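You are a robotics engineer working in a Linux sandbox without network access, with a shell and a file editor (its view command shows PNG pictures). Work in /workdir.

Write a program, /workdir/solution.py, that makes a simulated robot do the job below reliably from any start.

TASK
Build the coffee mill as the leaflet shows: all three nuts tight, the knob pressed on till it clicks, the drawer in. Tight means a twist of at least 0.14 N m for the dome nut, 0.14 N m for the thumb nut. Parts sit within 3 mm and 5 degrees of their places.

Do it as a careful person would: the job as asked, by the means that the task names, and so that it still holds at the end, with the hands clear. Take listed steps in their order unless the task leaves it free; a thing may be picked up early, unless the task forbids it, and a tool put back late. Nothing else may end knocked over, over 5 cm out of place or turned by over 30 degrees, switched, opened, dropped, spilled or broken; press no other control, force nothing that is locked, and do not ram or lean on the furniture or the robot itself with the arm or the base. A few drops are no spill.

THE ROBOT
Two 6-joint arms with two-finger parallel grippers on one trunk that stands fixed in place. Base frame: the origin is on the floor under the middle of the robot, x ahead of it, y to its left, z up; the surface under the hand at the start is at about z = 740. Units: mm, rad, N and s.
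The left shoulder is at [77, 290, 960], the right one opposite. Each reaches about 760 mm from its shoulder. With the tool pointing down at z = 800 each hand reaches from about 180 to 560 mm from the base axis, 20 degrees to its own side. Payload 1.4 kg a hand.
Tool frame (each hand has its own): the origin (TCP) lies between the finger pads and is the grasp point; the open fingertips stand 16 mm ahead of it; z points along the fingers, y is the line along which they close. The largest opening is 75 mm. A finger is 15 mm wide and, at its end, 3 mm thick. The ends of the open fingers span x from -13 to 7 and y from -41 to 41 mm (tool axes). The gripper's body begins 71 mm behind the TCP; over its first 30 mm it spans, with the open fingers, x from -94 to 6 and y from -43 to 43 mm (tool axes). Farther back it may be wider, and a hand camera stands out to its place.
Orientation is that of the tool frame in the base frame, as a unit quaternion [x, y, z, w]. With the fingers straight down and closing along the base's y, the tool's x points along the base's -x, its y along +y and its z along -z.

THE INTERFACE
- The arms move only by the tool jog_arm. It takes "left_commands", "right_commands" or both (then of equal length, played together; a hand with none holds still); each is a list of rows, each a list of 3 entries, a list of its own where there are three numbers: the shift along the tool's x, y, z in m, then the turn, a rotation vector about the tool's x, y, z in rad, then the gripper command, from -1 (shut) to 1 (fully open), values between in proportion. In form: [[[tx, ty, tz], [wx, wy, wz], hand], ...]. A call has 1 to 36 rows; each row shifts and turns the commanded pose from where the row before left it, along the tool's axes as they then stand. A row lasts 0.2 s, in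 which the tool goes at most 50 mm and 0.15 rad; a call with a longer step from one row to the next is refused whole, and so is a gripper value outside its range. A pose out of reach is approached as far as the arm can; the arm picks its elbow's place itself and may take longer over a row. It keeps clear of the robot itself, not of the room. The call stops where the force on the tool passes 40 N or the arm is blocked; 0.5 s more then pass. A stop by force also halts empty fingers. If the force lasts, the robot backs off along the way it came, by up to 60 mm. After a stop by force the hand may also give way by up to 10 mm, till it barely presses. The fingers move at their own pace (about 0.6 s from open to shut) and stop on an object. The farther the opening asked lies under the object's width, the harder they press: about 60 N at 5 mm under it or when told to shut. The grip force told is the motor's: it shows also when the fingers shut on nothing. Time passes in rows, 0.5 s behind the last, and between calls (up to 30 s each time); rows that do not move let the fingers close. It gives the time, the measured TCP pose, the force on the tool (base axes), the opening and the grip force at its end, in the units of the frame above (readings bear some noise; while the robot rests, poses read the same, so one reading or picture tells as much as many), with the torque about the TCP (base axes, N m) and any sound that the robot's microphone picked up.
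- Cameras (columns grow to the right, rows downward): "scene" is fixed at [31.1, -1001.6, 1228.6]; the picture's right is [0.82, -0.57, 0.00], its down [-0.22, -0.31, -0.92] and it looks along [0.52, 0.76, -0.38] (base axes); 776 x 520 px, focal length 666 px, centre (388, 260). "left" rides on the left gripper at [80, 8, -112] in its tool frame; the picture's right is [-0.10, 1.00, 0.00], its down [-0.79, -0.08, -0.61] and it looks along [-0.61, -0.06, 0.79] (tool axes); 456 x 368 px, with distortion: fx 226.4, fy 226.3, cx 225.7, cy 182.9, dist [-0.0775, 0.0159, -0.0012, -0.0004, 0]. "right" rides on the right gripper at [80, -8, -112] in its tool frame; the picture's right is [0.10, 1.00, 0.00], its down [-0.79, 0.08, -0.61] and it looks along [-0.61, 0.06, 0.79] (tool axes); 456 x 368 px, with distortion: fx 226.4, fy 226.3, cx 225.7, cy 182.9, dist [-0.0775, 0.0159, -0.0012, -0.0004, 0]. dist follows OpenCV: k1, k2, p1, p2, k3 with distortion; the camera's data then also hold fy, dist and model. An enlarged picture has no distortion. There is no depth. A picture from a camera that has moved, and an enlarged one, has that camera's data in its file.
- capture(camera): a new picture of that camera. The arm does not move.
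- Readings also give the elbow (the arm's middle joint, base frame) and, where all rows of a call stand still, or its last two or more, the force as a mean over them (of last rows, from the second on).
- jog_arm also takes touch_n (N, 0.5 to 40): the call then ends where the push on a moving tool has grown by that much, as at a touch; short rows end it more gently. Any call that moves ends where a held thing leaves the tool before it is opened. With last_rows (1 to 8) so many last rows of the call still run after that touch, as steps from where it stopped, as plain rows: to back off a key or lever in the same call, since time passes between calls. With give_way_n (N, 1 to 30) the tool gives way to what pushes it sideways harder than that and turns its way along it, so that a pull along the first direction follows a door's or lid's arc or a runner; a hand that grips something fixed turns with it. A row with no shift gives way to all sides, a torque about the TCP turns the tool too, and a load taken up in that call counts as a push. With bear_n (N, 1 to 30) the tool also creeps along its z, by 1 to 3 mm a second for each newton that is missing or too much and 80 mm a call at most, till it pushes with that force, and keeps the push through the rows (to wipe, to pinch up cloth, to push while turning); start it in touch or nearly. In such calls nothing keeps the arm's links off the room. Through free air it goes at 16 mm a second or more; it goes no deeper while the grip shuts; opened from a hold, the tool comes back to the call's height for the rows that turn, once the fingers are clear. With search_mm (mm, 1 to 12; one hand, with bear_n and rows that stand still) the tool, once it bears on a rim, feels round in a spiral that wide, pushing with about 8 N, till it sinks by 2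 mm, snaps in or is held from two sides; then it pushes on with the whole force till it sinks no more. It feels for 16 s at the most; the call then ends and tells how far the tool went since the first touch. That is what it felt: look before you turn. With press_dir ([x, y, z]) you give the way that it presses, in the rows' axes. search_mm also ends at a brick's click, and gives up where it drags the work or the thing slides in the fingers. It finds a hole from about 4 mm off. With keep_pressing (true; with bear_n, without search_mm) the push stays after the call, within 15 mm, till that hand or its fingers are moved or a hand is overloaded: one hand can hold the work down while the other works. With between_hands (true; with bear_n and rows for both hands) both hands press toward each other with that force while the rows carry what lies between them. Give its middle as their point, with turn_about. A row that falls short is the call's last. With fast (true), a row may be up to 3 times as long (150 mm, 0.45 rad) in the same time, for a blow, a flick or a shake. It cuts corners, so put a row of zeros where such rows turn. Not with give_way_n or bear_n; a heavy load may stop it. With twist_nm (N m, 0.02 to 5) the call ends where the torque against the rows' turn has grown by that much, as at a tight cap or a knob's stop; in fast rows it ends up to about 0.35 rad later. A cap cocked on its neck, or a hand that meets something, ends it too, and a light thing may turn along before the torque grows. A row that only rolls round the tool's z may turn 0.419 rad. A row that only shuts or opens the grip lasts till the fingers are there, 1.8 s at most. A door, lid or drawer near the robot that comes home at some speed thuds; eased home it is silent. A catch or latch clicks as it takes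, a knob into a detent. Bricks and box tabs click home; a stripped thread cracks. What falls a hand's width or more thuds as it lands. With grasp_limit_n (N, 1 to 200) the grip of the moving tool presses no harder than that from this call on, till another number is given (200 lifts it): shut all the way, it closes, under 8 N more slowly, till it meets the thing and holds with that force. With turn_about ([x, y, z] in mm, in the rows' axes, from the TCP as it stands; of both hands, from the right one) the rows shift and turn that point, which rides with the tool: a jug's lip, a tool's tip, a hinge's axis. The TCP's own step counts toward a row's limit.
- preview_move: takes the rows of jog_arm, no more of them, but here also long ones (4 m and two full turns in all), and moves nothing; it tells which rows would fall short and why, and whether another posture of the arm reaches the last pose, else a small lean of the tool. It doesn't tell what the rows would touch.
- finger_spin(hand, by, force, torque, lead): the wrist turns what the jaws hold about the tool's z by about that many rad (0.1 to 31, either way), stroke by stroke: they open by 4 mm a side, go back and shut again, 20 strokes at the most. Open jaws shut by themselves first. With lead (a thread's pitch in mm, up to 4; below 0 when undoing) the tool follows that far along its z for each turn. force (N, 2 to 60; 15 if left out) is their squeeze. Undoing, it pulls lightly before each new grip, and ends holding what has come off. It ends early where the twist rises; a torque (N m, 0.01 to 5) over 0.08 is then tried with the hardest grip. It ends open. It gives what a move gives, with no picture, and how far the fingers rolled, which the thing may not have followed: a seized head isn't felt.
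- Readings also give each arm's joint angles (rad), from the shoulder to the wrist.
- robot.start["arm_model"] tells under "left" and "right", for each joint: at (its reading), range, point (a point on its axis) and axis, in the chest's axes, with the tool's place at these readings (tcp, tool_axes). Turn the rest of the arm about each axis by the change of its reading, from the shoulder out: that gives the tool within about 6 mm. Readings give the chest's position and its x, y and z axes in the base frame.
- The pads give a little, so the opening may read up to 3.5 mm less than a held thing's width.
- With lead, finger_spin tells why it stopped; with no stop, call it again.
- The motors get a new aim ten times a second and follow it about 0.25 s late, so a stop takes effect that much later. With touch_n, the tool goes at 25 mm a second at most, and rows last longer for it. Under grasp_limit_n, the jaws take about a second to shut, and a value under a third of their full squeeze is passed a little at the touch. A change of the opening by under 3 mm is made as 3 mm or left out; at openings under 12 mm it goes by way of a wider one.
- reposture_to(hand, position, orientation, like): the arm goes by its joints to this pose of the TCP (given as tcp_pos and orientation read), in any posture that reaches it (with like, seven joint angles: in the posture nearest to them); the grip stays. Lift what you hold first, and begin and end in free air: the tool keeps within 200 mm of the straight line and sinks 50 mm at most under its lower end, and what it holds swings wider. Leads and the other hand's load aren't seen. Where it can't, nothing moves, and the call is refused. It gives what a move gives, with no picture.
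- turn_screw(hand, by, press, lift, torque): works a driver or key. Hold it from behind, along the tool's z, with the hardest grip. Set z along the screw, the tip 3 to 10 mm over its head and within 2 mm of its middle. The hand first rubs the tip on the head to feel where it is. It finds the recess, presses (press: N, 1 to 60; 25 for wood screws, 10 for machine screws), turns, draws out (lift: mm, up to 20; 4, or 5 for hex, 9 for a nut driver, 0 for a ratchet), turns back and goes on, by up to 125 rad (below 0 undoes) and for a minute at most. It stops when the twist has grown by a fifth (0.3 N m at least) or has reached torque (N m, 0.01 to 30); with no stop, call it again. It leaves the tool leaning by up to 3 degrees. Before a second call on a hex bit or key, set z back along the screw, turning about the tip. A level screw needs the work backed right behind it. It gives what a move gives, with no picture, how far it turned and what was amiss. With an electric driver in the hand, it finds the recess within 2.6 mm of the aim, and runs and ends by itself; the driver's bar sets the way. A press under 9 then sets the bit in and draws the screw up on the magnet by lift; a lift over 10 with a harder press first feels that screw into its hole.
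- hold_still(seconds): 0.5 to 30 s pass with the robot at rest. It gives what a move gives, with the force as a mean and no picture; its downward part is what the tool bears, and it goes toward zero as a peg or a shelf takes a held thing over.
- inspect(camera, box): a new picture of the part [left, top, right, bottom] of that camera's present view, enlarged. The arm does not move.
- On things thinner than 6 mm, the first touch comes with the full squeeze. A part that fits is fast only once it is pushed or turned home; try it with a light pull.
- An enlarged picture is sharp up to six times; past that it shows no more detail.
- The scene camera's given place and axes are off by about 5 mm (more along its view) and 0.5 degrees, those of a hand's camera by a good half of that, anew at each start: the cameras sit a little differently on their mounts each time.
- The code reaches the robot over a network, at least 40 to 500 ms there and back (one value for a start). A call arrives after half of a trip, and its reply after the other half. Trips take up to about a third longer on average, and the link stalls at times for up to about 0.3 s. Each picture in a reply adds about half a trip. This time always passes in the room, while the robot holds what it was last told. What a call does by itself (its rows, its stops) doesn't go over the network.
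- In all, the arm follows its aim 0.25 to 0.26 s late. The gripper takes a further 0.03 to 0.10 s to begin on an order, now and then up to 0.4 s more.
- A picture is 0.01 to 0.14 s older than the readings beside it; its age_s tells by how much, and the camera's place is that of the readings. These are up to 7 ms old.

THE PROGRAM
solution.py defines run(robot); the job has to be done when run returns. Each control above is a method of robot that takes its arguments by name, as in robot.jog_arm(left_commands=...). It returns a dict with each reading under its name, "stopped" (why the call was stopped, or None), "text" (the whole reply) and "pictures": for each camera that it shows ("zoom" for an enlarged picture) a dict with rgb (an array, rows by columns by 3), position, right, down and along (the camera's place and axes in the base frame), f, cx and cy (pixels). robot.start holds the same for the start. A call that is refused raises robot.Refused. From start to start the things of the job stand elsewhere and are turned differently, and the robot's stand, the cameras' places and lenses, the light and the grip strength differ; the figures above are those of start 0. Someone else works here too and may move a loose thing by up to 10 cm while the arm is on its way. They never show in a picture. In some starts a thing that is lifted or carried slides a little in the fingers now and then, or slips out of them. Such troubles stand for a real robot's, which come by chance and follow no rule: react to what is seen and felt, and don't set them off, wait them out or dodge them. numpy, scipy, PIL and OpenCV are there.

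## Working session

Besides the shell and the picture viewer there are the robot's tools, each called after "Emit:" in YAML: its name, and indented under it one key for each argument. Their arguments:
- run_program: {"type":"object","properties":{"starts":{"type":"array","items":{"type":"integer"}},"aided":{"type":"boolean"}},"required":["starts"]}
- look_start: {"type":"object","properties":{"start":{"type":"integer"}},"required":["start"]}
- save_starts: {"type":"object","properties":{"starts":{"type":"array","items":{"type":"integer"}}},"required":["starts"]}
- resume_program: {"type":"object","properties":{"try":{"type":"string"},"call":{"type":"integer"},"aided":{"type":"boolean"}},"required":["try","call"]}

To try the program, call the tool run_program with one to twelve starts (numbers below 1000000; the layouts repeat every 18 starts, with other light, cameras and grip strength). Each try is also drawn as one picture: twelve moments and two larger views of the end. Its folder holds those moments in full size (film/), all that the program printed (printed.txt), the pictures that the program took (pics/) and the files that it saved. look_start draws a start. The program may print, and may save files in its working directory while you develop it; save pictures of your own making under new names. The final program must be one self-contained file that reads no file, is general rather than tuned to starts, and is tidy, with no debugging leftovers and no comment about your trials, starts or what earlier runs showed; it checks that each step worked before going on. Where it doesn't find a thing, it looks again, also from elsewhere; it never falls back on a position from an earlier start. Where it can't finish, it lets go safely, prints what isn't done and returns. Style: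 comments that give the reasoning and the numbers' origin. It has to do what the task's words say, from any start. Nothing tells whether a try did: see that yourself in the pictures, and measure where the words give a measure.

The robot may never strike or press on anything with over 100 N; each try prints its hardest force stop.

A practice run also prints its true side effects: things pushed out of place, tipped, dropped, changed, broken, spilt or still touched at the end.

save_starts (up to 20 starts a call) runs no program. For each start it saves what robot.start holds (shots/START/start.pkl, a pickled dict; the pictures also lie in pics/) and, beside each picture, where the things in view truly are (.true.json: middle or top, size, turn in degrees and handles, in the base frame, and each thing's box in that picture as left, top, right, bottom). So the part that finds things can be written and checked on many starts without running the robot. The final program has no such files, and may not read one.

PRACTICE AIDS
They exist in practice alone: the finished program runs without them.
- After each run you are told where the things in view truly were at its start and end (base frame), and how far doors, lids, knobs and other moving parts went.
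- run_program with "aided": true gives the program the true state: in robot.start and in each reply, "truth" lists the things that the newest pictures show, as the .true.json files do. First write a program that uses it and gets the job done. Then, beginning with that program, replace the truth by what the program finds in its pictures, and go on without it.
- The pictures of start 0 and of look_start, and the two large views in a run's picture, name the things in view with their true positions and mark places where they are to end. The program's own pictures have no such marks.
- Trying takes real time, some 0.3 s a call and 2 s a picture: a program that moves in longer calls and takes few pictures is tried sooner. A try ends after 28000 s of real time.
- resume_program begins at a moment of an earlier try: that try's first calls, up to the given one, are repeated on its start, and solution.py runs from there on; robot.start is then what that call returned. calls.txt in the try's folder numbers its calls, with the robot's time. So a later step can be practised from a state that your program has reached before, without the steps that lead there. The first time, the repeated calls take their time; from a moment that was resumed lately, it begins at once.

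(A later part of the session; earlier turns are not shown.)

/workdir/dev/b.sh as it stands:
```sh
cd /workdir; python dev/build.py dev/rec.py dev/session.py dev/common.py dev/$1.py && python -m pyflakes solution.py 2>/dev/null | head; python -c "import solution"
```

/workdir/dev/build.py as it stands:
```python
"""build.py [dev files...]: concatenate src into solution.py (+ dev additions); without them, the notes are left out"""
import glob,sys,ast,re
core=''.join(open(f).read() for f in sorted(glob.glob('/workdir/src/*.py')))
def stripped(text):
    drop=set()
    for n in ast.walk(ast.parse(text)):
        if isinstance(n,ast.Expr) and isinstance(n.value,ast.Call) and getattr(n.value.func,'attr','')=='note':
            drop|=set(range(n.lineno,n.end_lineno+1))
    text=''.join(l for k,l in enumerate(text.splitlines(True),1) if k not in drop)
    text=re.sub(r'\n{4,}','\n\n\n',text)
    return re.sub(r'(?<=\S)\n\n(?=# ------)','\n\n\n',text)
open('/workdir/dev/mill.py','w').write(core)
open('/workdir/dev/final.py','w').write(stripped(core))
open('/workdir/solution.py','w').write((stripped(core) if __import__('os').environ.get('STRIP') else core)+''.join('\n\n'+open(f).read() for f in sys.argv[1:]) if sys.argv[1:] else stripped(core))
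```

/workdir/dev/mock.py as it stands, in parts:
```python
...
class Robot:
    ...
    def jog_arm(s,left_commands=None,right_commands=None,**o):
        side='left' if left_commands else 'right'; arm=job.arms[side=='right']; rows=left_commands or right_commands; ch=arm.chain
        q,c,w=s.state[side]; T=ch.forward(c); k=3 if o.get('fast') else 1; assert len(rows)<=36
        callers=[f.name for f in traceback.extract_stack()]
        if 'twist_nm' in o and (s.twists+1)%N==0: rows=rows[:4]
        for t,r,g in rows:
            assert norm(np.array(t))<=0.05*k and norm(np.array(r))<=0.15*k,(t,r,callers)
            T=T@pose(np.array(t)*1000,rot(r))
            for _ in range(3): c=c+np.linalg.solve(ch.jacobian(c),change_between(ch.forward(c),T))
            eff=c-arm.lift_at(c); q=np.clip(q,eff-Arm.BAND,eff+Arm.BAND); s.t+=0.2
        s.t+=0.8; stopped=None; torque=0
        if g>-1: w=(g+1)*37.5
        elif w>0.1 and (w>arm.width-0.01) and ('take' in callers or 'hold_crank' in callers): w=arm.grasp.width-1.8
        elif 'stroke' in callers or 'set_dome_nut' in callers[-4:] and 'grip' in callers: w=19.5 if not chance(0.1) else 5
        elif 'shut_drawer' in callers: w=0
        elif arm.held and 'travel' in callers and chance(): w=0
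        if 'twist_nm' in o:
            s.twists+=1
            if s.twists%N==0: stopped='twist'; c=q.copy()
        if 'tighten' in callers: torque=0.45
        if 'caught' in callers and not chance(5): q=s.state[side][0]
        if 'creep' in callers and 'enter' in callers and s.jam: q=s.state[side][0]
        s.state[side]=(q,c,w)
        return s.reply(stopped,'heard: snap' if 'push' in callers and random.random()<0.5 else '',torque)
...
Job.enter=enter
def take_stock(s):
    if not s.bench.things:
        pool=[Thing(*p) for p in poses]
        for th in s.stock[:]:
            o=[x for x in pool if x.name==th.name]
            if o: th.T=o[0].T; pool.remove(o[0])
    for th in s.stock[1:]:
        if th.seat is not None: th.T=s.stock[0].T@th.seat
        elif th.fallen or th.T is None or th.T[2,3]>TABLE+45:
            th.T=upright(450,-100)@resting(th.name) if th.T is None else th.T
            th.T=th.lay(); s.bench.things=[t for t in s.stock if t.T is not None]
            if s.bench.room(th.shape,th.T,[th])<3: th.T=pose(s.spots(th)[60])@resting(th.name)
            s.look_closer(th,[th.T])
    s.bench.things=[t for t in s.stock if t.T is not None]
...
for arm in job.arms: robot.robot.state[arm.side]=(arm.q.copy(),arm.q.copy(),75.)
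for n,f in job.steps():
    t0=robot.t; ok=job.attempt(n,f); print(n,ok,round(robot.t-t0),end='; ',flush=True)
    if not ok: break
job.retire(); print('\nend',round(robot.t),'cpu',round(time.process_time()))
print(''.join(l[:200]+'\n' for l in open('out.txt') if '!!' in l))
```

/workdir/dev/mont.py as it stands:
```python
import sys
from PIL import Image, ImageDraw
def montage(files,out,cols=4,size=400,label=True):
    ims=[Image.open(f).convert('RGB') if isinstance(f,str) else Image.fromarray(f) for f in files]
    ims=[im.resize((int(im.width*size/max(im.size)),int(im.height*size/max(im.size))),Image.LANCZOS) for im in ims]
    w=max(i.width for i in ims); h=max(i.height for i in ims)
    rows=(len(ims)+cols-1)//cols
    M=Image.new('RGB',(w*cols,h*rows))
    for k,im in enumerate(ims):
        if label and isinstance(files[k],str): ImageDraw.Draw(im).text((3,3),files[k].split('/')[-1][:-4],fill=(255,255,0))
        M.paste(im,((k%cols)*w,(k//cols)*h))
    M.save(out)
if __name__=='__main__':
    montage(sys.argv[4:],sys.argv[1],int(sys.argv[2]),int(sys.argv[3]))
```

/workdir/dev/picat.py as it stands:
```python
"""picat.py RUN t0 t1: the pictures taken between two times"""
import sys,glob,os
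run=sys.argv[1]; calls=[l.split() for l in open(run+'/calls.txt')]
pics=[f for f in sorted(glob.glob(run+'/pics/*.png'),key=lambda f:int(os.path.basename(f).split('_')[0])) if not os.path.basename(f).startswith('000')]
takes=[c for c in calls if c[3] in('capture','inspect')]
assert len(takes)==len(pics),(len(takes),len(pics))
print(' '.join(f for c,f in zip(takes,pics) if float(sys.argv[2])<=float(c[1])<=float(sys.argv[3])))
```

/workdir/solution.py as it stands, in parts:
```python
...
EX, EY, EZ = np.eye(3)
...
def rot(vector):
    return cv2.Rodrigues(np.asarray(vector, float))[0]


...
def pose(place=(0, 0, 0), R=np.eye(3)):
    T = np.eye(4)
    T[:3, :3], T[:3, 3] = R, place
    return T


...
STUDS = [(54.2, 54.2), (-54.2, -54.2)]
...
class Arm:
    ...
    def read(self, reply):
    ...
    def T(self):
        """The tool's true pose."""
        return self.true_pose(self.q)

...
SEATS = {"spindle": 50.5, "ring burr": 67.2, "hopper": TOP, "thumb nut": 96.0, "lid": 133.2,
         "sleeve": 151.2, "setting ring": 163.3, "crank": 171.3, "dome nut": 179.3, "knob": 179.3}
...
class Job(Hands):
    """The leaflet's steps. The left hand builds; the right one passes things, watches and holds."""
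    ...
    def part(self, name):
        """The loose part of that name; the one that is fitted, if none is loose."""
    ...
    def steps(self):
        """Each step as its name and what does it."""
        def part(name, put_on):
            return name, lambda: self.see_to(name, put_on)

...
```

```bash
cd /workdir; export OMP_NUM_THREADS=1 OPENBLAS_NUM_THREADS=1; python - <<'E'
s=open('dev/mock.py').read()
s=s.replace("if 'creep' in callers and 'enter' in callers and s.jam: q=s.state[side][0]","if 'creep' in callers and ('enter' in callers or 'set_knob' in callers) and s.jam: q=s.state[side][0]")
s=s.replace("def take_stock(s):","""_d=Job.dip
def dip(s,*a,**k):
    if s.left.held.name=='knob': Robot.jam=random.random()<float(os.environ.get('KJAM',0))
    try: return _d(s,*a,**k)
    finally:
        if s.left.held and s.left.held.name=='knob': Robot.jam=False
Job.dip=dip
def take_stock(s):""",1)
open('dev/mock.py','w').write(s)
s=s.replace("for n,f in job.steps():\n","""for n,f in job.steps():
    if n=='spindle':
        box=job.part('box'); studs=list(STUDS)
        for th in job.stock:
            if th.name in SEATS and th.name!='knob':
                at=studs.pop() if th.name=='thumb nut' else (0,0)
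                th.seat=pose((*at,SEATS[th.name]),rot(EZ*{'hopper':np.pi/4,'crank':random.uniform(-0.4,0.4)}.get(th.name,0))); th.home=True; th.T=box.T@th.seat
    if n not in ('box','knob','drawer','closing of the drawer'): continue
""").replace("if '!!' in l","if '!!' in l or 'plan knob' in l")
open('dev/mockk.py','w').write(s)
E
sh dev/b.sh e8; cp solution.py /tmp/devsol.py; time (for L in 7 2 4; do echo "L$L"; KJAM=0.4 python dev/mockk.py $L 0 $L 2>&1 | cut -c1-200; done)
```

```text
L7
89 s: done with the box.
box True 89; 194 s: done with the knob.
knob True 105; 291 s: done with the drawer.
drawer True 97; 318 s: done with the closing of the drawer.
closing of the drawer True 27; 
end 325 cpu 8
[39 89s] plan knob 8 3 direct (np.float64(1.0), 'left', 7, array([ 386.04, -286.69,  748.28,  167.29,   76.  ]), '->', array([282.3 , 135.21, 919.3 ,  -2.44,   0.  ])) cpu 4


L2
195 s: done with the box.
box True 195; 337 s: done with the knob.
knob True 142; 437 s: done with the drawer.
drawer True 100; 464 s: done with the closing of the drawer.
closing of the drawer True 27; 
end 471 cpu 19
[25 53s] plan knob 9 0 relay (np.float64(1.25), 'left', 3, array([389.13,  74.7 , 748.28, 119.29,  76.  ]), '->', array([343.61, 530.54, 748.99, 116.29,  76.  ])) cpu 9

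[80 195s] plan knob 4 3 relay (np.float64(2.1), 'left', 2, array([343.81, 530.81, 748.99, 123.73,  76.  ]), '->', array([ 399.46,  463.61,  748.99, -153.71,   76.  ])) cpu 13

[94 233s] plan knob 8 3 direct (np.float64(1.09), 'left', 7, array([ 399.41,  463.59,  748.99, -146.29,   76.  ]), '->', array([283.8 , 136.39, 919.3 ,  -5.47,   0.  ])) cpu 14


L4
257 s: done with the box.
box True 257; 386 s: done with the knob.
knob True 129; 455 s: done with the drawer.
drawer True 70; 482 s: done with the closing of the drawer.
closing of the drawer True 27; 
end 489 cpu 25
[25 56s] plan knob 10 0 relay (np.float64(1.12), 'left', 3, array([308.42,  11.69, 748.28,  30.29,  76.  ]), '->', array([431.08, 270.  , 748.99,  93.71,  76.  ])) cpu 15

[104 257s] plan knob 4 3 relay (np.float64(2.44), 'left', 2, array([431.32, 269.9 , 748.99,  86.28,  76.  ]), '->', array([ 450.  ,  281.08,  748.99, -176.29,   76.  ])) cpu 21

[117 289s] plan knob 7 3 direct (np.float64(1.22), 'left', 6, array([ 449.92,  280.97,  748.99, -176.33,   76.  ]), '->', array([278.03,  83.8 , 919.3 , -24.  ,   0.  ])) cpu 22


real	0m51.751s
user	0m51.485s
sys	0m0.241s
```

```bash
cd /workdir; export OMP_NUM_THREADS=1 OPENBLAS_NUM_THREADS=1; f(){ for L in "$@"; do echo "L$L $(KJAM=0.4 python dev/mockk.py $L 0 $L 2>&1 | grep -E 'plan knob|!!|False|Error|^end' | sed -E 's/array\(\[ *([-0-9.]+), *([-0-9.]+)[^)]*\)/@\1,\2/g; s/np.float64//' | cut -c1-150)"; done; }; f 0 1 3 5 6 8 9 10 > /tmp/ka.txt & f 11 12 13 14 15 16 17 > /tmp/kb.txt; wait; cat /tmp/ka.txt /tmp/kb.txt
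```

```text
L0 end 437 cpu 28
[67 163s] plan knob 5 3 relay ((1.81), 'right', 7, @328.53,-349.09, '->', @408.92,-0.) cpu 9
[80 197s] plan knob 8 3 direct ((0.92), 'left', 7, @409.16,0.17, '->', @330.95,99.17) cpu 10
L1 end 440 cpu 30
[66 170s] plan knob 4 3 relay ((1.76), 'right', 7, @430.16,-316.49, '->', @376.39,-20.54) cpu 14
[80 206s] plan knob 11 3 direct ((0.99), 'left', 7, @376.71,-20.29, '->', @282.72,139.03) cpu 15
L3 end 495 cpu 27
[79 197s] plan knob 4 3 relay ((1.83), 'right', 3, @378.31,-344.04, '->', @369.46,-46.39) cpu 11
[93 238s] plan knob 8 3 direct ((1.01), 'left', 6, @369.75,-46.33, '->', @308.36,140.4) cpu 11
L5 end 425 cpu 21
[55 132s] plan knob 4 3 relay ((1.68), 'right', 7, @450.39,-490.46, '->', @376.39,-20.54) cpu 7
[68 164s] plan knob 11 3 direct ((0.99), 'left', 7, @376.59,-20.11, '->', @287.69,103.87) cpu 8
L6 end 367 cpu 20
[40 97s] plan knob 9 3 relay ((2.39), 'left', 3, @380.09,-63.35, '->', @410.54,436.39) cpu 5
[54 137s] plan knob 7 3 direct ((1.56), 'left', 6, @410.74,436.62, '->', @292.57,87.98) cpu 7
L8 end 476 cpu 24
[65 156s] plan knob 5 3 relay ((1.98), 'right', 6, @453.63,-244.26, '->', @376.39,-20.54) cpu 9
[77 185s] plan knob 11 3 direct ((0.99), 'left', 7, @376.32,-20.47, '->', @281.06,139.47) cpu 9
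L9 end 393 cpu 22
[42 104s] plan knob 4 3 relay ((1.76), 'right', 3, @394.39,-337.86, '->', @399.46,-46.39) cpu 6
[56 146s] plan knob 11 3 direct ((0.9), 'left', 7, @399.73,-46.35, '->', @314.19,170.6) cpu 7
L10 end 426 cpu 22
[66 149s] plan knob 3 3 relay ((2.95), 'right', 1, @638.39,-353.43, '->', @369.46,-46.39) cpu 8
[80 191s] plan knob 10 3 direct ((0.98), 'left', 6, array([ 369.4 ,  -46.42,  748.99, -150.04,   76.  ]), '->', array([319.3 , 118.01, 919.3 , -14.9 ,
L11 end 438 cpu 22
[66 160s] plan knob 5 3 relay ((2.7), 'left', 3, @488.29,-124.88, '->', @410.54,436.39) cpu 9
[79 197s] plan knob 7 3 direct ((1.65), 'left', 6, @410.75,436.62, '->', @299.87,77.57) cpu 10
L12 end 440 cpu 31
[78 182s] plan knob 5 3 relay ((3.15), 'left', 4, @309.86,1.59, '->', @309.46,-46.39) cpu 24
[91 214s] plan knob 10 3 direct ((0.86), 'left', 7, @309.46,-46.38, '->', @299.82,106.97) cpu 25
L13 end 430 cpu 35
[67 165s] plan knob 4 3 relay ((3.0), 'right', 5, @338.58,-409.69, '->', @346.39,-20.54) cpu 20
[80 198s] plan knob 7 3 direct ((1.6), 'left', 5, array([346.3 , -20.45, 748.99, -59.95,  76.  ]), '->', @272.19,135.44) cpu 21
L14 end 478 cpu 30
[76 181s] plan knob 4 3 relay ((1.74), 'right', 3, @463.18,-423.98, '->', @369.46,-76.39) cpu 12
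[90 220s] plan knob 11 3 direct ((0.87), 'left', 7, @369.79,-76.23, '->', @315.07,108.47) cpu 14
L15 end 566 cpu 19
[91 225s] plan knob 7 3 relay ((1.81), 'right', 7, @356.35,-403.85, '->', @408.92,-30.) cpu 10
[105 262s] plan knob 8 3 direct ((0.92), 'left', 7, @409.15,-29.85, '->', @320.54,128.31) cpu 10
L16 end 378 cpu 13
[65 147s] plan knob 6 3 direct ((1.84), 'left', 5, @296.39,-128.57, '->', @298.95,78.97) cpu 6
L17 end 347 cpu 17
[40 105s] plan knob 8 3 direct ((0.89), 'left', 7, @343.04,-268.69, '->', @273.12,128.75) cpu 4
```

```bash
cd /workdir; export OMP_NUM_THREADS=1 OPENBLAS_NUM_THREADS=1; STRIP=1 sh dev/b.sh e8; (KJAM=0.8 python dev/mock.py 3 0.03 1 2>&1 | cut -c1-160 > /tmp/ma.txt) & (KJAM=0.3 python dev/mock.py 7 0.02 2 2>&1 | cut -c1-160 > /tmp/mb.txt); wait; cat /tmp/ma.txt /tmp/mb.txt | grep -v "^$" | tail -70
```

```text
93 s: trouble with the box: the setting ring is not where it should be.
138 s: trouble with the box: the ring burr is not where it should be.
214 s: done with the box.
box True 214; 219 s: trouble with the spindle: the spindle is not where it should be.
278 s: done with the spindle.
spindle True 64; 349 s: done with the ring burr.
ring burr True 72; 424 s: done with the hopper.
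hopper True 74; 446 s: trouble with the first thumb nut: the thumb nut has slipped out of the fingers.
553 s: trouble with the first thumb nut: the thumb nut has slipped out of the fingers.
The thumb nut takes a twist of 0.45 N m.
814 s: done with the first thumb nut.
first thumb nut True 391; The thumb nut takes a twist of 0.45 N m.
1098 s: done with the second thumb nut.
second thumb nut True 283; 1157 s: done with the lid.
lid True 59; 1220 s: done with the sleeve.
sleeve True 63; 1281 s: done with the setting ring.
setting ring True 61; 1385 s: done with the crank.
crank True 103; The dome nut takes a twist of 0.45 N m.
1675 s: done with the dome nut.
dome nut True 290; 
no route 15 left knob [ 0.92  0.6   1.78  0.35  1.74 -0.27] [0.07 0.17 2.03 1.1  0.59 1.37] [352.57 -20.25 803.19 111.28 155.89] [ 315.11  118.48  993.   -100.7
1830 s: done with the knob.
knob True 155; 1937 s: done with the drawer.
drawer True 107; 1964 s: done with the closing of the drawer.
closing of the drawer True 27; 
end 1971 cpu 49
89 s: done with the box.
box True 89; 181 s: done with the spindle.
spindle True 91; 238 s: done with the ring burr.
ring burr True 58; 313 s: done with the hopper.
hopper True 74; The thumb nut takes a twist of 0.45 N m.
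556 s: done with the first thumb nut.
first thumb nut True 243; The thumb nut takes a twist of 0.45 N m.
796 s: done with the second thumb nut.
second thumb nut True 240; 851 s: done with the lid.
lid True 54; 907 s: done with the sleeve.
sleeve True 56; 960 s: done with the setting ring.
setting ring True 53; 1076 s: done with the crank.
crank True 116; 1086 s: trouble with the dome nut: the dome nut is not where it should be.
The dome nut takes a twist of 0.45 N m.
1414 s: done with the dome nut.
dome nut True 338; 1513 s: done with the knob.
knob True 100; 1610 s: done with the drawer.
drawer True 97; 1637 s: done with the closing of the drawer.
closing of the drawer True 27; 
end 1644 cpu 40
```

```bash
cd /workdir; python dev/build.py; python -m pyflakes solution.py; python dev/names.py solution.py | grep -v 'unused local'; grep -nE "note\(|pickle|open\(|truth|dbg" solution.py; awk 'length>108{print FILENAME": "FNR}' solution.py; python -c "import solution"; diff dev/solution049.py solution.py; cp solution.py dev/solution050.py
```

```text
unused globals ['run']
unknown attrs ['equations', 'inspect', 'jog_arm', 'neighbors', 'reduceat', 'simplices', 'start']
unused members []
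109a110,114
> def round_about(k):
>     """Where to aim at the k-th try: steps of the golden angle spread the tries evenly over a disc."""
>     return np.sqrt(k) * heading(2.4 * k)
> 
> 
587c592
<     # Details of the box and of the spindle that are measured by themselves.
---
>     # Details of the box, the spindle and the drawer that are measured by themselves.
593a599,600
>     "pull": Shape(("steel", rod(8.8, 18, 28, (0, 21.5)) @ FORWARD),
>                   ("steel", rod(5, 9, 18, (0, 21.5)) @ FORWARD)),
1314c1321
<     # By one of the walls; the front one is taken beside its knob.
---
>     # By one of the walls; the front one is taken beside its pull.
2417a2425,2434
>     def dip(self, inside, mouth=0.0, turn=0.02, push=False):
>         """Creep down to the tool's pose inside; gives whether the part's mouth has got there."""
>         arm = self.left
>         point = apply(arm.hold, (0, 0, mouth))
>         if not arm.creep(inside, point, 1.3 * turn) and push:
>             arm.bear(arm.load - 4)
>             arm.bear(arm.load + 4)
>         self.carry(arm)
>         return apply(arm.T - inside, point)[2] < 1.2
> 
2426,2428c2443
<             # Steps of the golden angle spread the tries evenly over a disc.
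<             aim = nudged(goal, np.r_[0.6 * np.sqrt(max(k - 1, 0)) * heading(2.4 * k),
<                                      twist * (k // 2) * (-1) ** k * EZ])
---
>             aim = nudged(goal, np.r_[0.6 * round_about(max(k - 1, 0)), twist * (k // 2) * (-1) ** k * EZ])
2434,2438c2449
<             if not arm.creep(inside, point, 1.3 * turn) and not twist:
<                 arm.bear(arm.load - 4)
<                 arm.bear(arm.load + 4)
<             self.carry(arm)
<             if (apply(arm.T, point) - apply(inside, point))[2] < 1.2:
---
>             if self.dip(inside, mouth, turn, push=not twist):
2442,2453c2453,2463
<     def set_home(self, goal, watcher, clear, *narrow, **how):
<         """Lower the held part through its last narrow place and press it onto its seat. Then leave
<         it there, rise clear of the mill, and see that it sits right."""
<         arm, thing, weight = self.left, self.left.held, self.left.load
<         for _ in range(2):
<             self.enter(goal, watcher, *narrow, **how)
<             self.slide(arm, self.over(goal, 0), 30, free=False)
<             arm.bear(-4)
<             self.measure(watcher)
<             if thing.T[2, 3] - goal[2, 3] < (6 if thing.name == "knob" else 2):
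<                 break
<             arm.bear(weight)
---
>     def press_down(self, goal, watcher):
>         """Press the held part lightly onto its seat; gives how far it is seen to stand over it."""
>         arm = self.left
>         self.slide(arm, self.over(goal, 0), 30, free=False)
>         arm.bear(-4)
>         self.measure(watcher)
>         return arm.held.T[2, 3] - goal[2, 3]
> 
>     def leave(self, watcher, clear):
>         """Let go of the held part, rise clear of the mill, and see that it sits right."""
>         arm, thing = self.left, self.left.held
2459a2470,2479
>     def set_home(self, goal, watcher, clear, *narrow, **how):
>         """Lower the held part through its last narrow place, and leave it on its seat."""
>         weight = self.left.load
>         for _ in range(2):
>             self.enter(goal, watcher, *narrow, **how)
>             if self.press_down(goal, watcher) < 2:
>                 break
>             self.left.bear(weight)
>         self.leave(watcher, clear)
> 
2580c2600
<             aim = upright(*seat[:3, 3] + 0.8 * np.sqrt(k) * heading(2.4 * k), first - 0.05)
---
>             aim = upright(*seat[:3, 3] + 0.8 * round_about(k), first - 0.05)
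2809c2829,2830
<         crank = self.part("crank")
---
>         """The crank swings away from a knob that misses the pin, so each try finds it anew."""
>         arm, knob, crank = self.left, self.part(name), self.part("crank")
2811,2818c2832,2850
<         goal, watcher = self.bring(self.part(name), crank.seat @ seat @ turns(24), PIN_LENGTH + 12)
<         # From the side alone, it can't be told how far the crank has swung.
<         self.peek(apply(crank.T @ seat, np.vstack([rod(r, 0, PIN_LENGTH) for r in (3, 12)])))
<         self.find_crank(watcher)
<         goal = upright(*(crank.T @ seat)[:3, 3], yaw_of(goal))
<         self.slide(self.left, self.over(goal, PIN_LENGTH + 15), free=False)
<         self.measure(watcher)
<         self.set_home(goal, watcher, 30, PIN_LENGTH, 6)
---
>         seats = crank.seat @ seat @ turns(24)
>         # From the side alone, it can't be told how far the crank has swung; so, if it can be
>         # done, the knob is held in such a way that the hand's camera looks steeply down.
>         steep = [grasp for grasp in GRASPS[name] if (grasp.T @ arm.mount)[2, 2] < -0.9]
>         if not self.options(knob, self.part("box").T @ seats, (PIN_LENGTH + 20) * EZ, [arm], steep):
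>             steep = None
>         goal, watcher = self.bring(knob, seats, PIN_LENGTH + 12, steep)
>         for k in range(6):
>             self.peek(apply(crank.T @ seat, np.vstack([rod(r, 0, PIN_LENGTH) for r in (3, 12)])))
>             self.find_crank(watcher)
>             goal = upright(*(crank.T @ seat)[:3, 3] + 0.8 * round_about(k), yaw_of(goal))
>             self.slide(arm, self.over(goal, PIN_LENGTH + 15), free=False)
>             self.measure(watcher)
>             self.line_up(goal, PIN_LENGTH)
>             if self.dip(self.over(goal, PIN_LENGTH - 6)):
>                 self.press_down(goal, watcher)
>                 return self.leave(watcher, 30)
>             self.slide(arm, self.over(goal, PIN_LENGTH + 24), free=False)
>         raise Trouble("the knob does not go onto its pin")
2895a2928
>         """By its bright pull: the edges of its panel look like those of the box."""
2897c2930,2931
<         along = np.c_[np.r_[10 * box.T[:3, 1], 0, 0, 0], np.diag([1.5, 1.5, 0.5, 0, 0, 0.015])]
---
>         pull = Thing("pull", drawer.T)
>         along = np.c_[np.r_[10 * box.T[:3, 1], 0, 0, 0], np.diag([1, 1, 0.5, 0, 0, 0])]
2899c2933,2934
<         self.refit(drawer, views, along, 6, starts=[drawer.T @ pose(way * EY) for way in (0, -4, 4, -8, 8)])
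---
>         self.refit(pull, views, along, 4, drawer, [pull.T @ pose(way * EY) for way in (0, -4, 4, -8, 8)])
>         drawer.T = pull.T
2903c2938
<         """Push it in by its knob with the shut fingers, slowly at the end."""
---
>         """Push it in by its pull with the shut fingers, slowly at the end."""
2953c2988
<         for tries in range(6):
---
>         for tries in range(8):
python3.13: No module named pyflakes
```

Emit:
run_program:
  starts: [130,133]

```text
start 130: the program ran to its end; ended at 2214 s after 1358 calls; force stops 0; side effects: none; picture: runs/050_start130/film.png
truly, at the start (base frame, mm): mill box middle [602.0, 110.0, 792.0], turned 65.0 degrees; burr spindle middle [244.0, 343.0, 749.0], turned 170.0 degrees; ring burr middle [350.0, -82.0, 756.0], turned 112.0 degrees; mill hopper middle [619.0, 350.0, 771.0], turned 17.0 degrees; hopper lid middle [402.0, 364.0, 748.0], turned -83.0 degrees; spacer sleeve middle [290.0, 194.0, 746.0], turned 2.0 degrees; grind setting ring middle [361.0, 269.0, 744.0], turned -31.0 degrees; mill crank middle [313.0, -201.0, 752.0], turned -25.0 degrees; grounds drawer middle [516.0, -74.0, 760.0], turned -81.0 degrees; thumb nut middle [451.0, 44.0, 746.0], turned 125.0 degrees; thumb nut middle [265.0, 77.0, 746.0], turned 8.0 degrees; dome nut middle [404.0, -6.0, 749.0], turned 144.0 degrees; crank knob middle [319.0, -4.0, 753.0], turned 34.0 degrees
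truly, at the end (base frame, mm): mill box middle [356.0, 110.0, 792.0], turned -167.0 degrees; ring burr middle [356.0, 109.0, 824.0], turned -25.0 degrees; mill hopper middle [357.0, 109.0, 860.0], turned -122.0 degrees; hopper lid middle [357.0, 110.0, 881.0], turned -129.0 degrees; spacer sleeve middle [356.0, 110.0, 897.0], turned -34.0 degrees; grind setting ring middle [356.0, 110.0, 907.0], turned -103.0 degrees; mill crank middle [314.0, 99.0, 922.0], turned -166.0 degrees; grounds drawer middle [350.0, 135.0, 772.0], turned -167.0 degrees; thumb nut middle [397.0, 175.0, 842.0], turned -53.0 degrees; thumb nut middle [316.0, 45.0, 842.0], turned -27.0 degrees; dome nut middle [355.0, 110.0, 928.0], turned 82.0 degrees; crank knob middle [273.0, 88.0, 937.0], turned 10.0 degrees
434 s: done with the box.
610 s: done with the spindle.
705 s: done with the ring burr.
809 s: done with the hopper.
The thumb nut takes a twist of 0.42 N m.
1046 s: done with the first thumb nut.
The thumb nut takes a twist of 0.37 N m.
1300 s: done with the second thumb nut.
1360 s: done with the lid.
1423 s: done with the sleeve.
1490 s: done with the setting ring.
1614 s: done with the crank.
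The dome nut takes a twist of 0.39 N m.
1939 s: done with the dome nut.
2095 s: done with the knob.
2177 s: done with the drawer.
2206 s: done with the closing of the drawer.
The mill is built.

start 133: the program ran to its end; ended at 2267 s after 1282 calls; force stops 0; side effects: none; picture: runs/050_start133/film.png
truly, at the start (base frame, mm): mill box middle [542.0, 114.0, 792.0], turned -156.0 degrees; burr spindle middle [321.0, 416.0, 749.0], turned 124.0 degrees; ring burr middle [317.0, 269.0, 756.0], turned 11.0 degrees; mill hopper middle [566.0, 450.0, 771.0], turned 81.0 degrees; hopper lid middle [363.0, 526.0, 748.0], turned 166.0 degrees; spacer sleeve middle [488.0, 302.0, 746.0], turned 36.0 degrees; grind setting ring middle [374.0, -39.0, 744.0], turned 65.0 degrees; mill crank middle [412.0, -155.0, 752.0], turned 141.0 degrees; grounds drawer middle [569.0, -87.0, 760.0], turned -93.0 degrees; thumb nut middle [382.0, 119.0, 746.0], turned 59.0 degrees; thumb nut middle [337.0, 132.0, 746.0], turned 69.0 degrees; dome nut middle [302.0, -209.0, 749.0], turned 65.0 degrees; crank knob middle [389.0, -268.0, 753.0], turned 171.0 degrees
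truly, at the end (base frame, mm): mill box middle [363.0, 128.0, 792.0], turned -165.0 degrees; ring burr middle [363.0, 127.0, 824.0], turned 71.0 degrees; mill hopper middle [363.0, 127.0, 860.0], turned 60.0 degrees; hopper lid middle [363.0, 127.0, 881.0], turned 30.0 degrees; grind setting ring middle [362.0, 127.0, 907.0], turned 79.0 degrees; mill crank middle [321.0, 114.0, 922.0], turned -163.0 degrees; grounds drawer middle [357.0, 153.0, 772.0], turned -165.0 degrees; thumb nut middle [324.0, 62.0, 842.0], turned 21.0 degrees; thumb nut middle [401.0, 194.0, 842.0], turned -150.0 degrees; dome nut middle [362.0, 127.0, 928.0], turned -6.0 degrees; crank knob middle [280.0, 102.0, 937.0], turned 106.0 degrees
216 s: done with the box.
339 s: done with the spindle.
409 s: done with the ring burr.
422 s: trouble with the hopper: the hopper is not where it should be.
636 s: done with the hopper.
The thumb nut takes a twist of 0.44 N m.
895 s: done with the first thumb nut.
The thumb nut takes a twist of 0.37 N m.
1146 s: done with the second thumb nut.
1236 s: done with the lid.
1307 s: done with the sleeve.
1375 s: done with the setting ring.
1510 s: done with the crank.
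The dome nut takes a twist of 0.45 N m.
1906 s: done with the dome nut.
2115 s: done with the knob.
2230 s: done with the drawer.
2258 s: done with the closing of the drawer.
The mill is built.
```

```bash
cd /workdir; for d in runs/050* runs/049*; do echo "$d $(stat -c '%w | %y' $d/solution.py 2>/dev/null | cut -c12-19,50-58) pics: $(ls -tr --time-style=+%T -l $d/pics | awk 'NR==2{a=$6} {b=$6} END{print a, b, NR}') printed $(stat -c %y $d/printed.txt | cut -c12-19)"; done; uptime
```

```text
runs/050_start130 05:53:1305:53:13. pics: 00:00:00 00:00:00 729 printed 07:11:12
runs/050_start133 05:53:1305:53:13. pics: 00:00:00 00:00:00 755 printed 07:13:14
runs/049_start102 03:56:4303:56:43. pics: 00:00:00 00:00:00 825 printed 05:13:34
runs/049_start107 03:57:3003:57:30. pics: 00:00:00 00:00:00 811 printed 05:22:01
runs/049_start108 03:56:0103:56:01. pics: 00:00:00 00:00:00 853 printed 05:14:08
runs/049_start109 03:55:5503:55:55. pics: 00:00:00 00:00:00 695 printed 05:06:04
runs/049_start110 03:57:3103:57:31. pics: 00:00:00 00:00:00 883 printed 05:16:31
runs/049_start113 03:56:4903:56:49. pics: 00:00:00 00:00:00 799 printed 05:20:37
runs/049_start118 03:56:4903:56:49. pics: 00:00:00 00:00:00 717 printed 05:13:55
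runs/049_start119 03:57:3503:57:35. pics: 00:00:00 00:00:00 1011 printed 05:21:19
runs/049_start122 03:56:0103:56:01. pics: 00:00:00 00:00:00 933 printed 05:25:43
runs/049_start97 03:56:0103:56:01. pics: 00:00:00 00:00:00 1027 printed 05:31:38
runs/049_start98 03:56:4503:56:45. pics: 00:00:00 00:00:00 767 printed 05:14:24
runs/049_start99 03:57:3503:57:35. pics: 00:00:00 00:00:00 743 printed 05:06:48
 07:15:18 up 22:03,  0 users,  load average: 0.15, 0.10, 0.09
```

View /workdir/runs/050_start133/film.png

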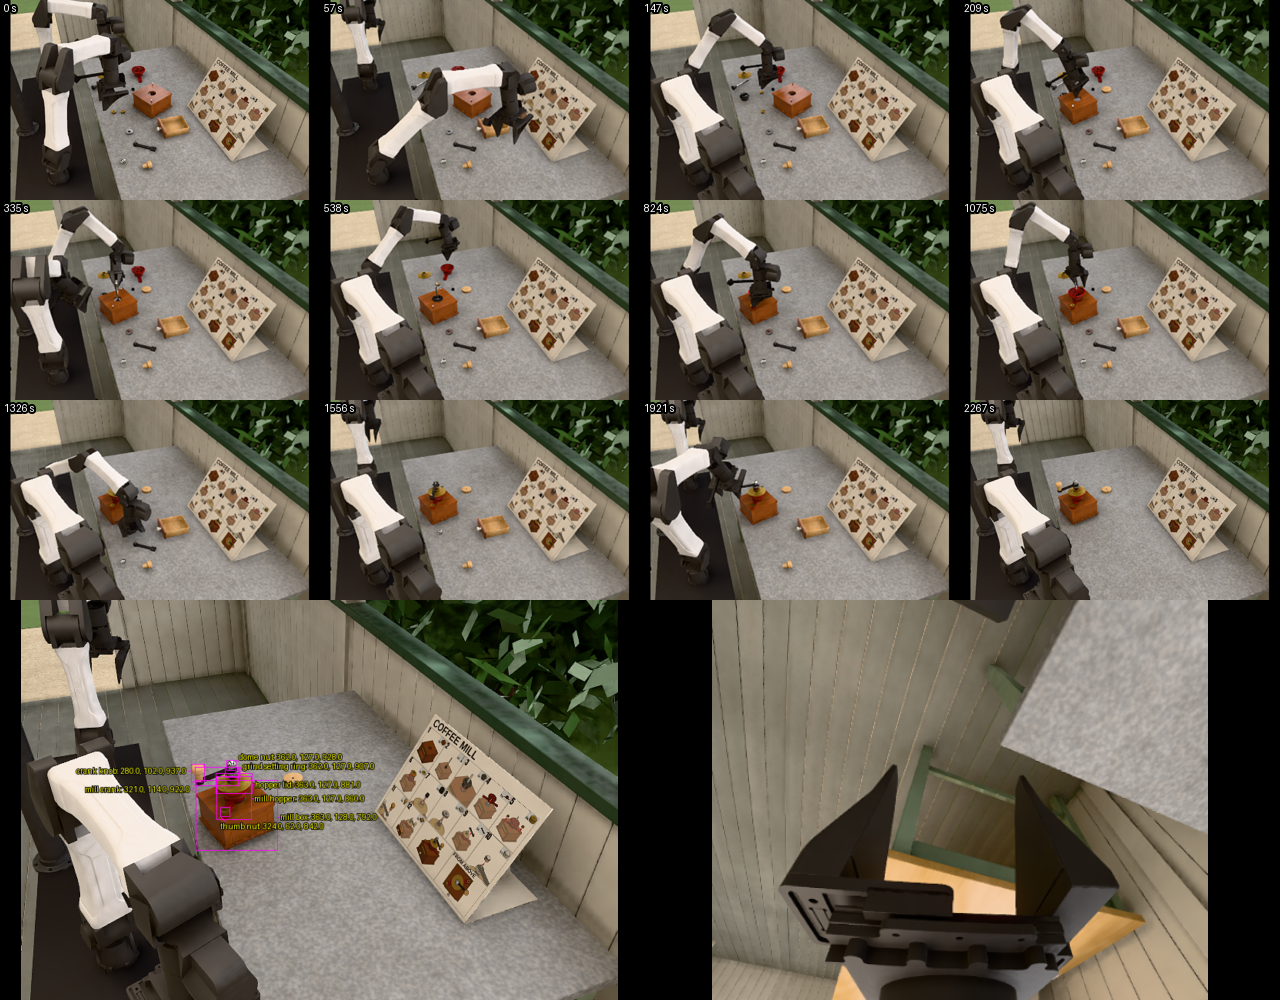

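```bash
cd /workdir; export OMP_NUM_THREADS=1; cmp solution.py runs/050_start133/solution.py && echo "same file as tried"; head -3 runs/050_start133/calls.txt | cut -c1-200; for d in runs/050*; do echo $d; grep -ciE "thud|crack" $d/calls.txt; done; python dev/picat.py runs/050_start133 2095 2116 | tail -12; python dev/picat.py runs/050_start133 2245 2267 | tail -6;  python dev/picat.py runs/050_start130 2075 2096 | tail -8; python dev/picat.py runs/050_start130 2195 2214 | tail -4
```

```text
same file as tried
1 4.5 s jog_arm
2 8.1 s jog_arm
3 8.3 s capture
runs/050_start130
0
runs/050_start133
0
runs/050_start133/pics/1252_left.png runs/050_start133/pics/1253_right.png
runs/050_start133/pics/1341_left.png runs/050_start133/pics/1342_zoom.png runs/050_start133/pics/1343_left.png runs/050_start133/pics/1344_zoom.png
runs/050_start130/pics/1341_left.png runs/050_start130/pics/1342_right.png runs/050_start130/pics/1343_zoom.png
runs/050_start130/pics/1416_left.png runs/050_start130/pics/1417_zoom.png runs/050_start130/pics/1418_left.png runs/050_start130/pics/1419_zoom.png
```

```bash
cd /workdir; ls runs/050_start133/pics/*.png | awk -F/ '{print $4}' | sort -n | awk -F_ '$1>1225 && $1<1262' | tr '\n' ' '; A=runs/050_start133/pics; B=runs/050_start130/pics; Z=$(ls $A/12[45]*_zoom.png | tail -4); python dev/mont.py v/a.png 4 400 $Z $A/1344_zoom.png $B/1343_zoom.png $(ls $B/134[4-9]_zoom.png | tail -1) $B/1419_zoom.png
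```

```text
1226_right.png 1227_zoom.png 1228_zoom.png 1233_left.png 1234_right.png 1235_zoom.png 1236_zoom.png 1239_left.png 1240_zoom.png 1252_left.png 1253_right.png 1254_zoom.png 1255_zoom.png 1256_left.png 1257_right.png 1258_zoom.png 1259_zoom.png 
```

View /workdir/v/a.png

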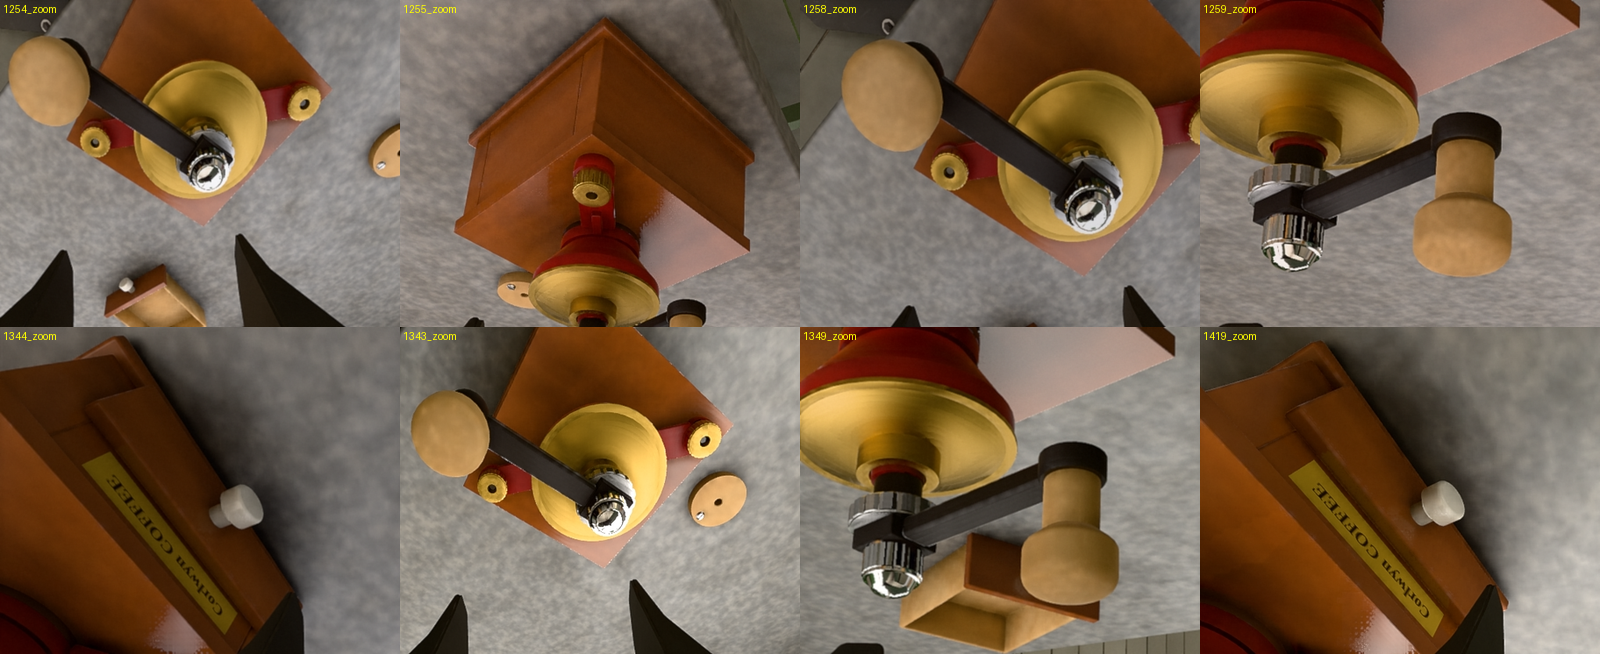

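```bash
cd /workdir; for s in 95 101 104; do echo "== $s"; grep -E "TROUBLE|GAVE|CAP" runs/048_start$s/out.txt | sed -E 's/ @ [^|]*//' | cut -c1-140 | head -9; done; cmp solution.py dev/solution050.py && echo final-ok
```

```text
== 95
[88 174s] !! TROUBLE the setting ring has slipped out of the fingers| stopped in row 4 (left hand): the held thing left the tool; the comman
[676 1106s] !! TROUBLE the fingers have missed the thumb nut| 
[871 1432s] !! TROUBLE the sleeve has slipped out of the fingers| heard: thud | stopped in row 20 (left hand): the held thing left the tool;
[1399 2306s] !! TROUBLE the knob does not sit right| heard: thud, thud
[1458 2412s] !! TROUBLE the knob is not where it should be| 
[1514 2530s] !! TROUBLE no grasp was found for the knob| 
[1566 2623s] !! TROUBLE no grasp was found for the knob| 
[1626 2744s] !! TROUBLE no grasp was found for the knob| 
[1685 2862s] !! TROUBLE no grasp was found for the knob| 
== 101
[154 377s] !! TROUBLE no grasp was found for the spindle| 
[203 485s] !! TROUBLE no grasp was found for the spindle| 
[252 608s] !! TROUBLE no grasp was found for the spindle| 
[305 768s] !! TROUBLE no grasp was found for the spindle| 
[354 876s] !! TROUBLE no grasp was found for the spindle| 
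[403 999s] !! TROUBLE no grasp was found for the spindle| 
!! GAVE UP spindle
[635 1682s] !! TROUBLE the drawer could not be picked up| 
[819 2260s] !! TROUBLE the drawer could not be picked up| 
== 104
[940 1880s] !! TROUBLE no grasp was found for the dome nut| 
[990 2005s] !! TROUBLE no grasp was found for the dome nut| 
[1038 2137s] !! TROUBLE no grasp was found for the dome nut| 
[1084 2267s] !! TROUBLE no grasp was found for the dome nut| 
[1132 2400s] !! TROUBLE no grasp was found for the dome nut| 
[1180 2533s] !! TROUBLE no grasp was found for the dome nut| 
!! GAVE UP dome nut
[1405 2999s] !! TROUBLE the drawer does not go in| 
!! CAP
final-ok
```

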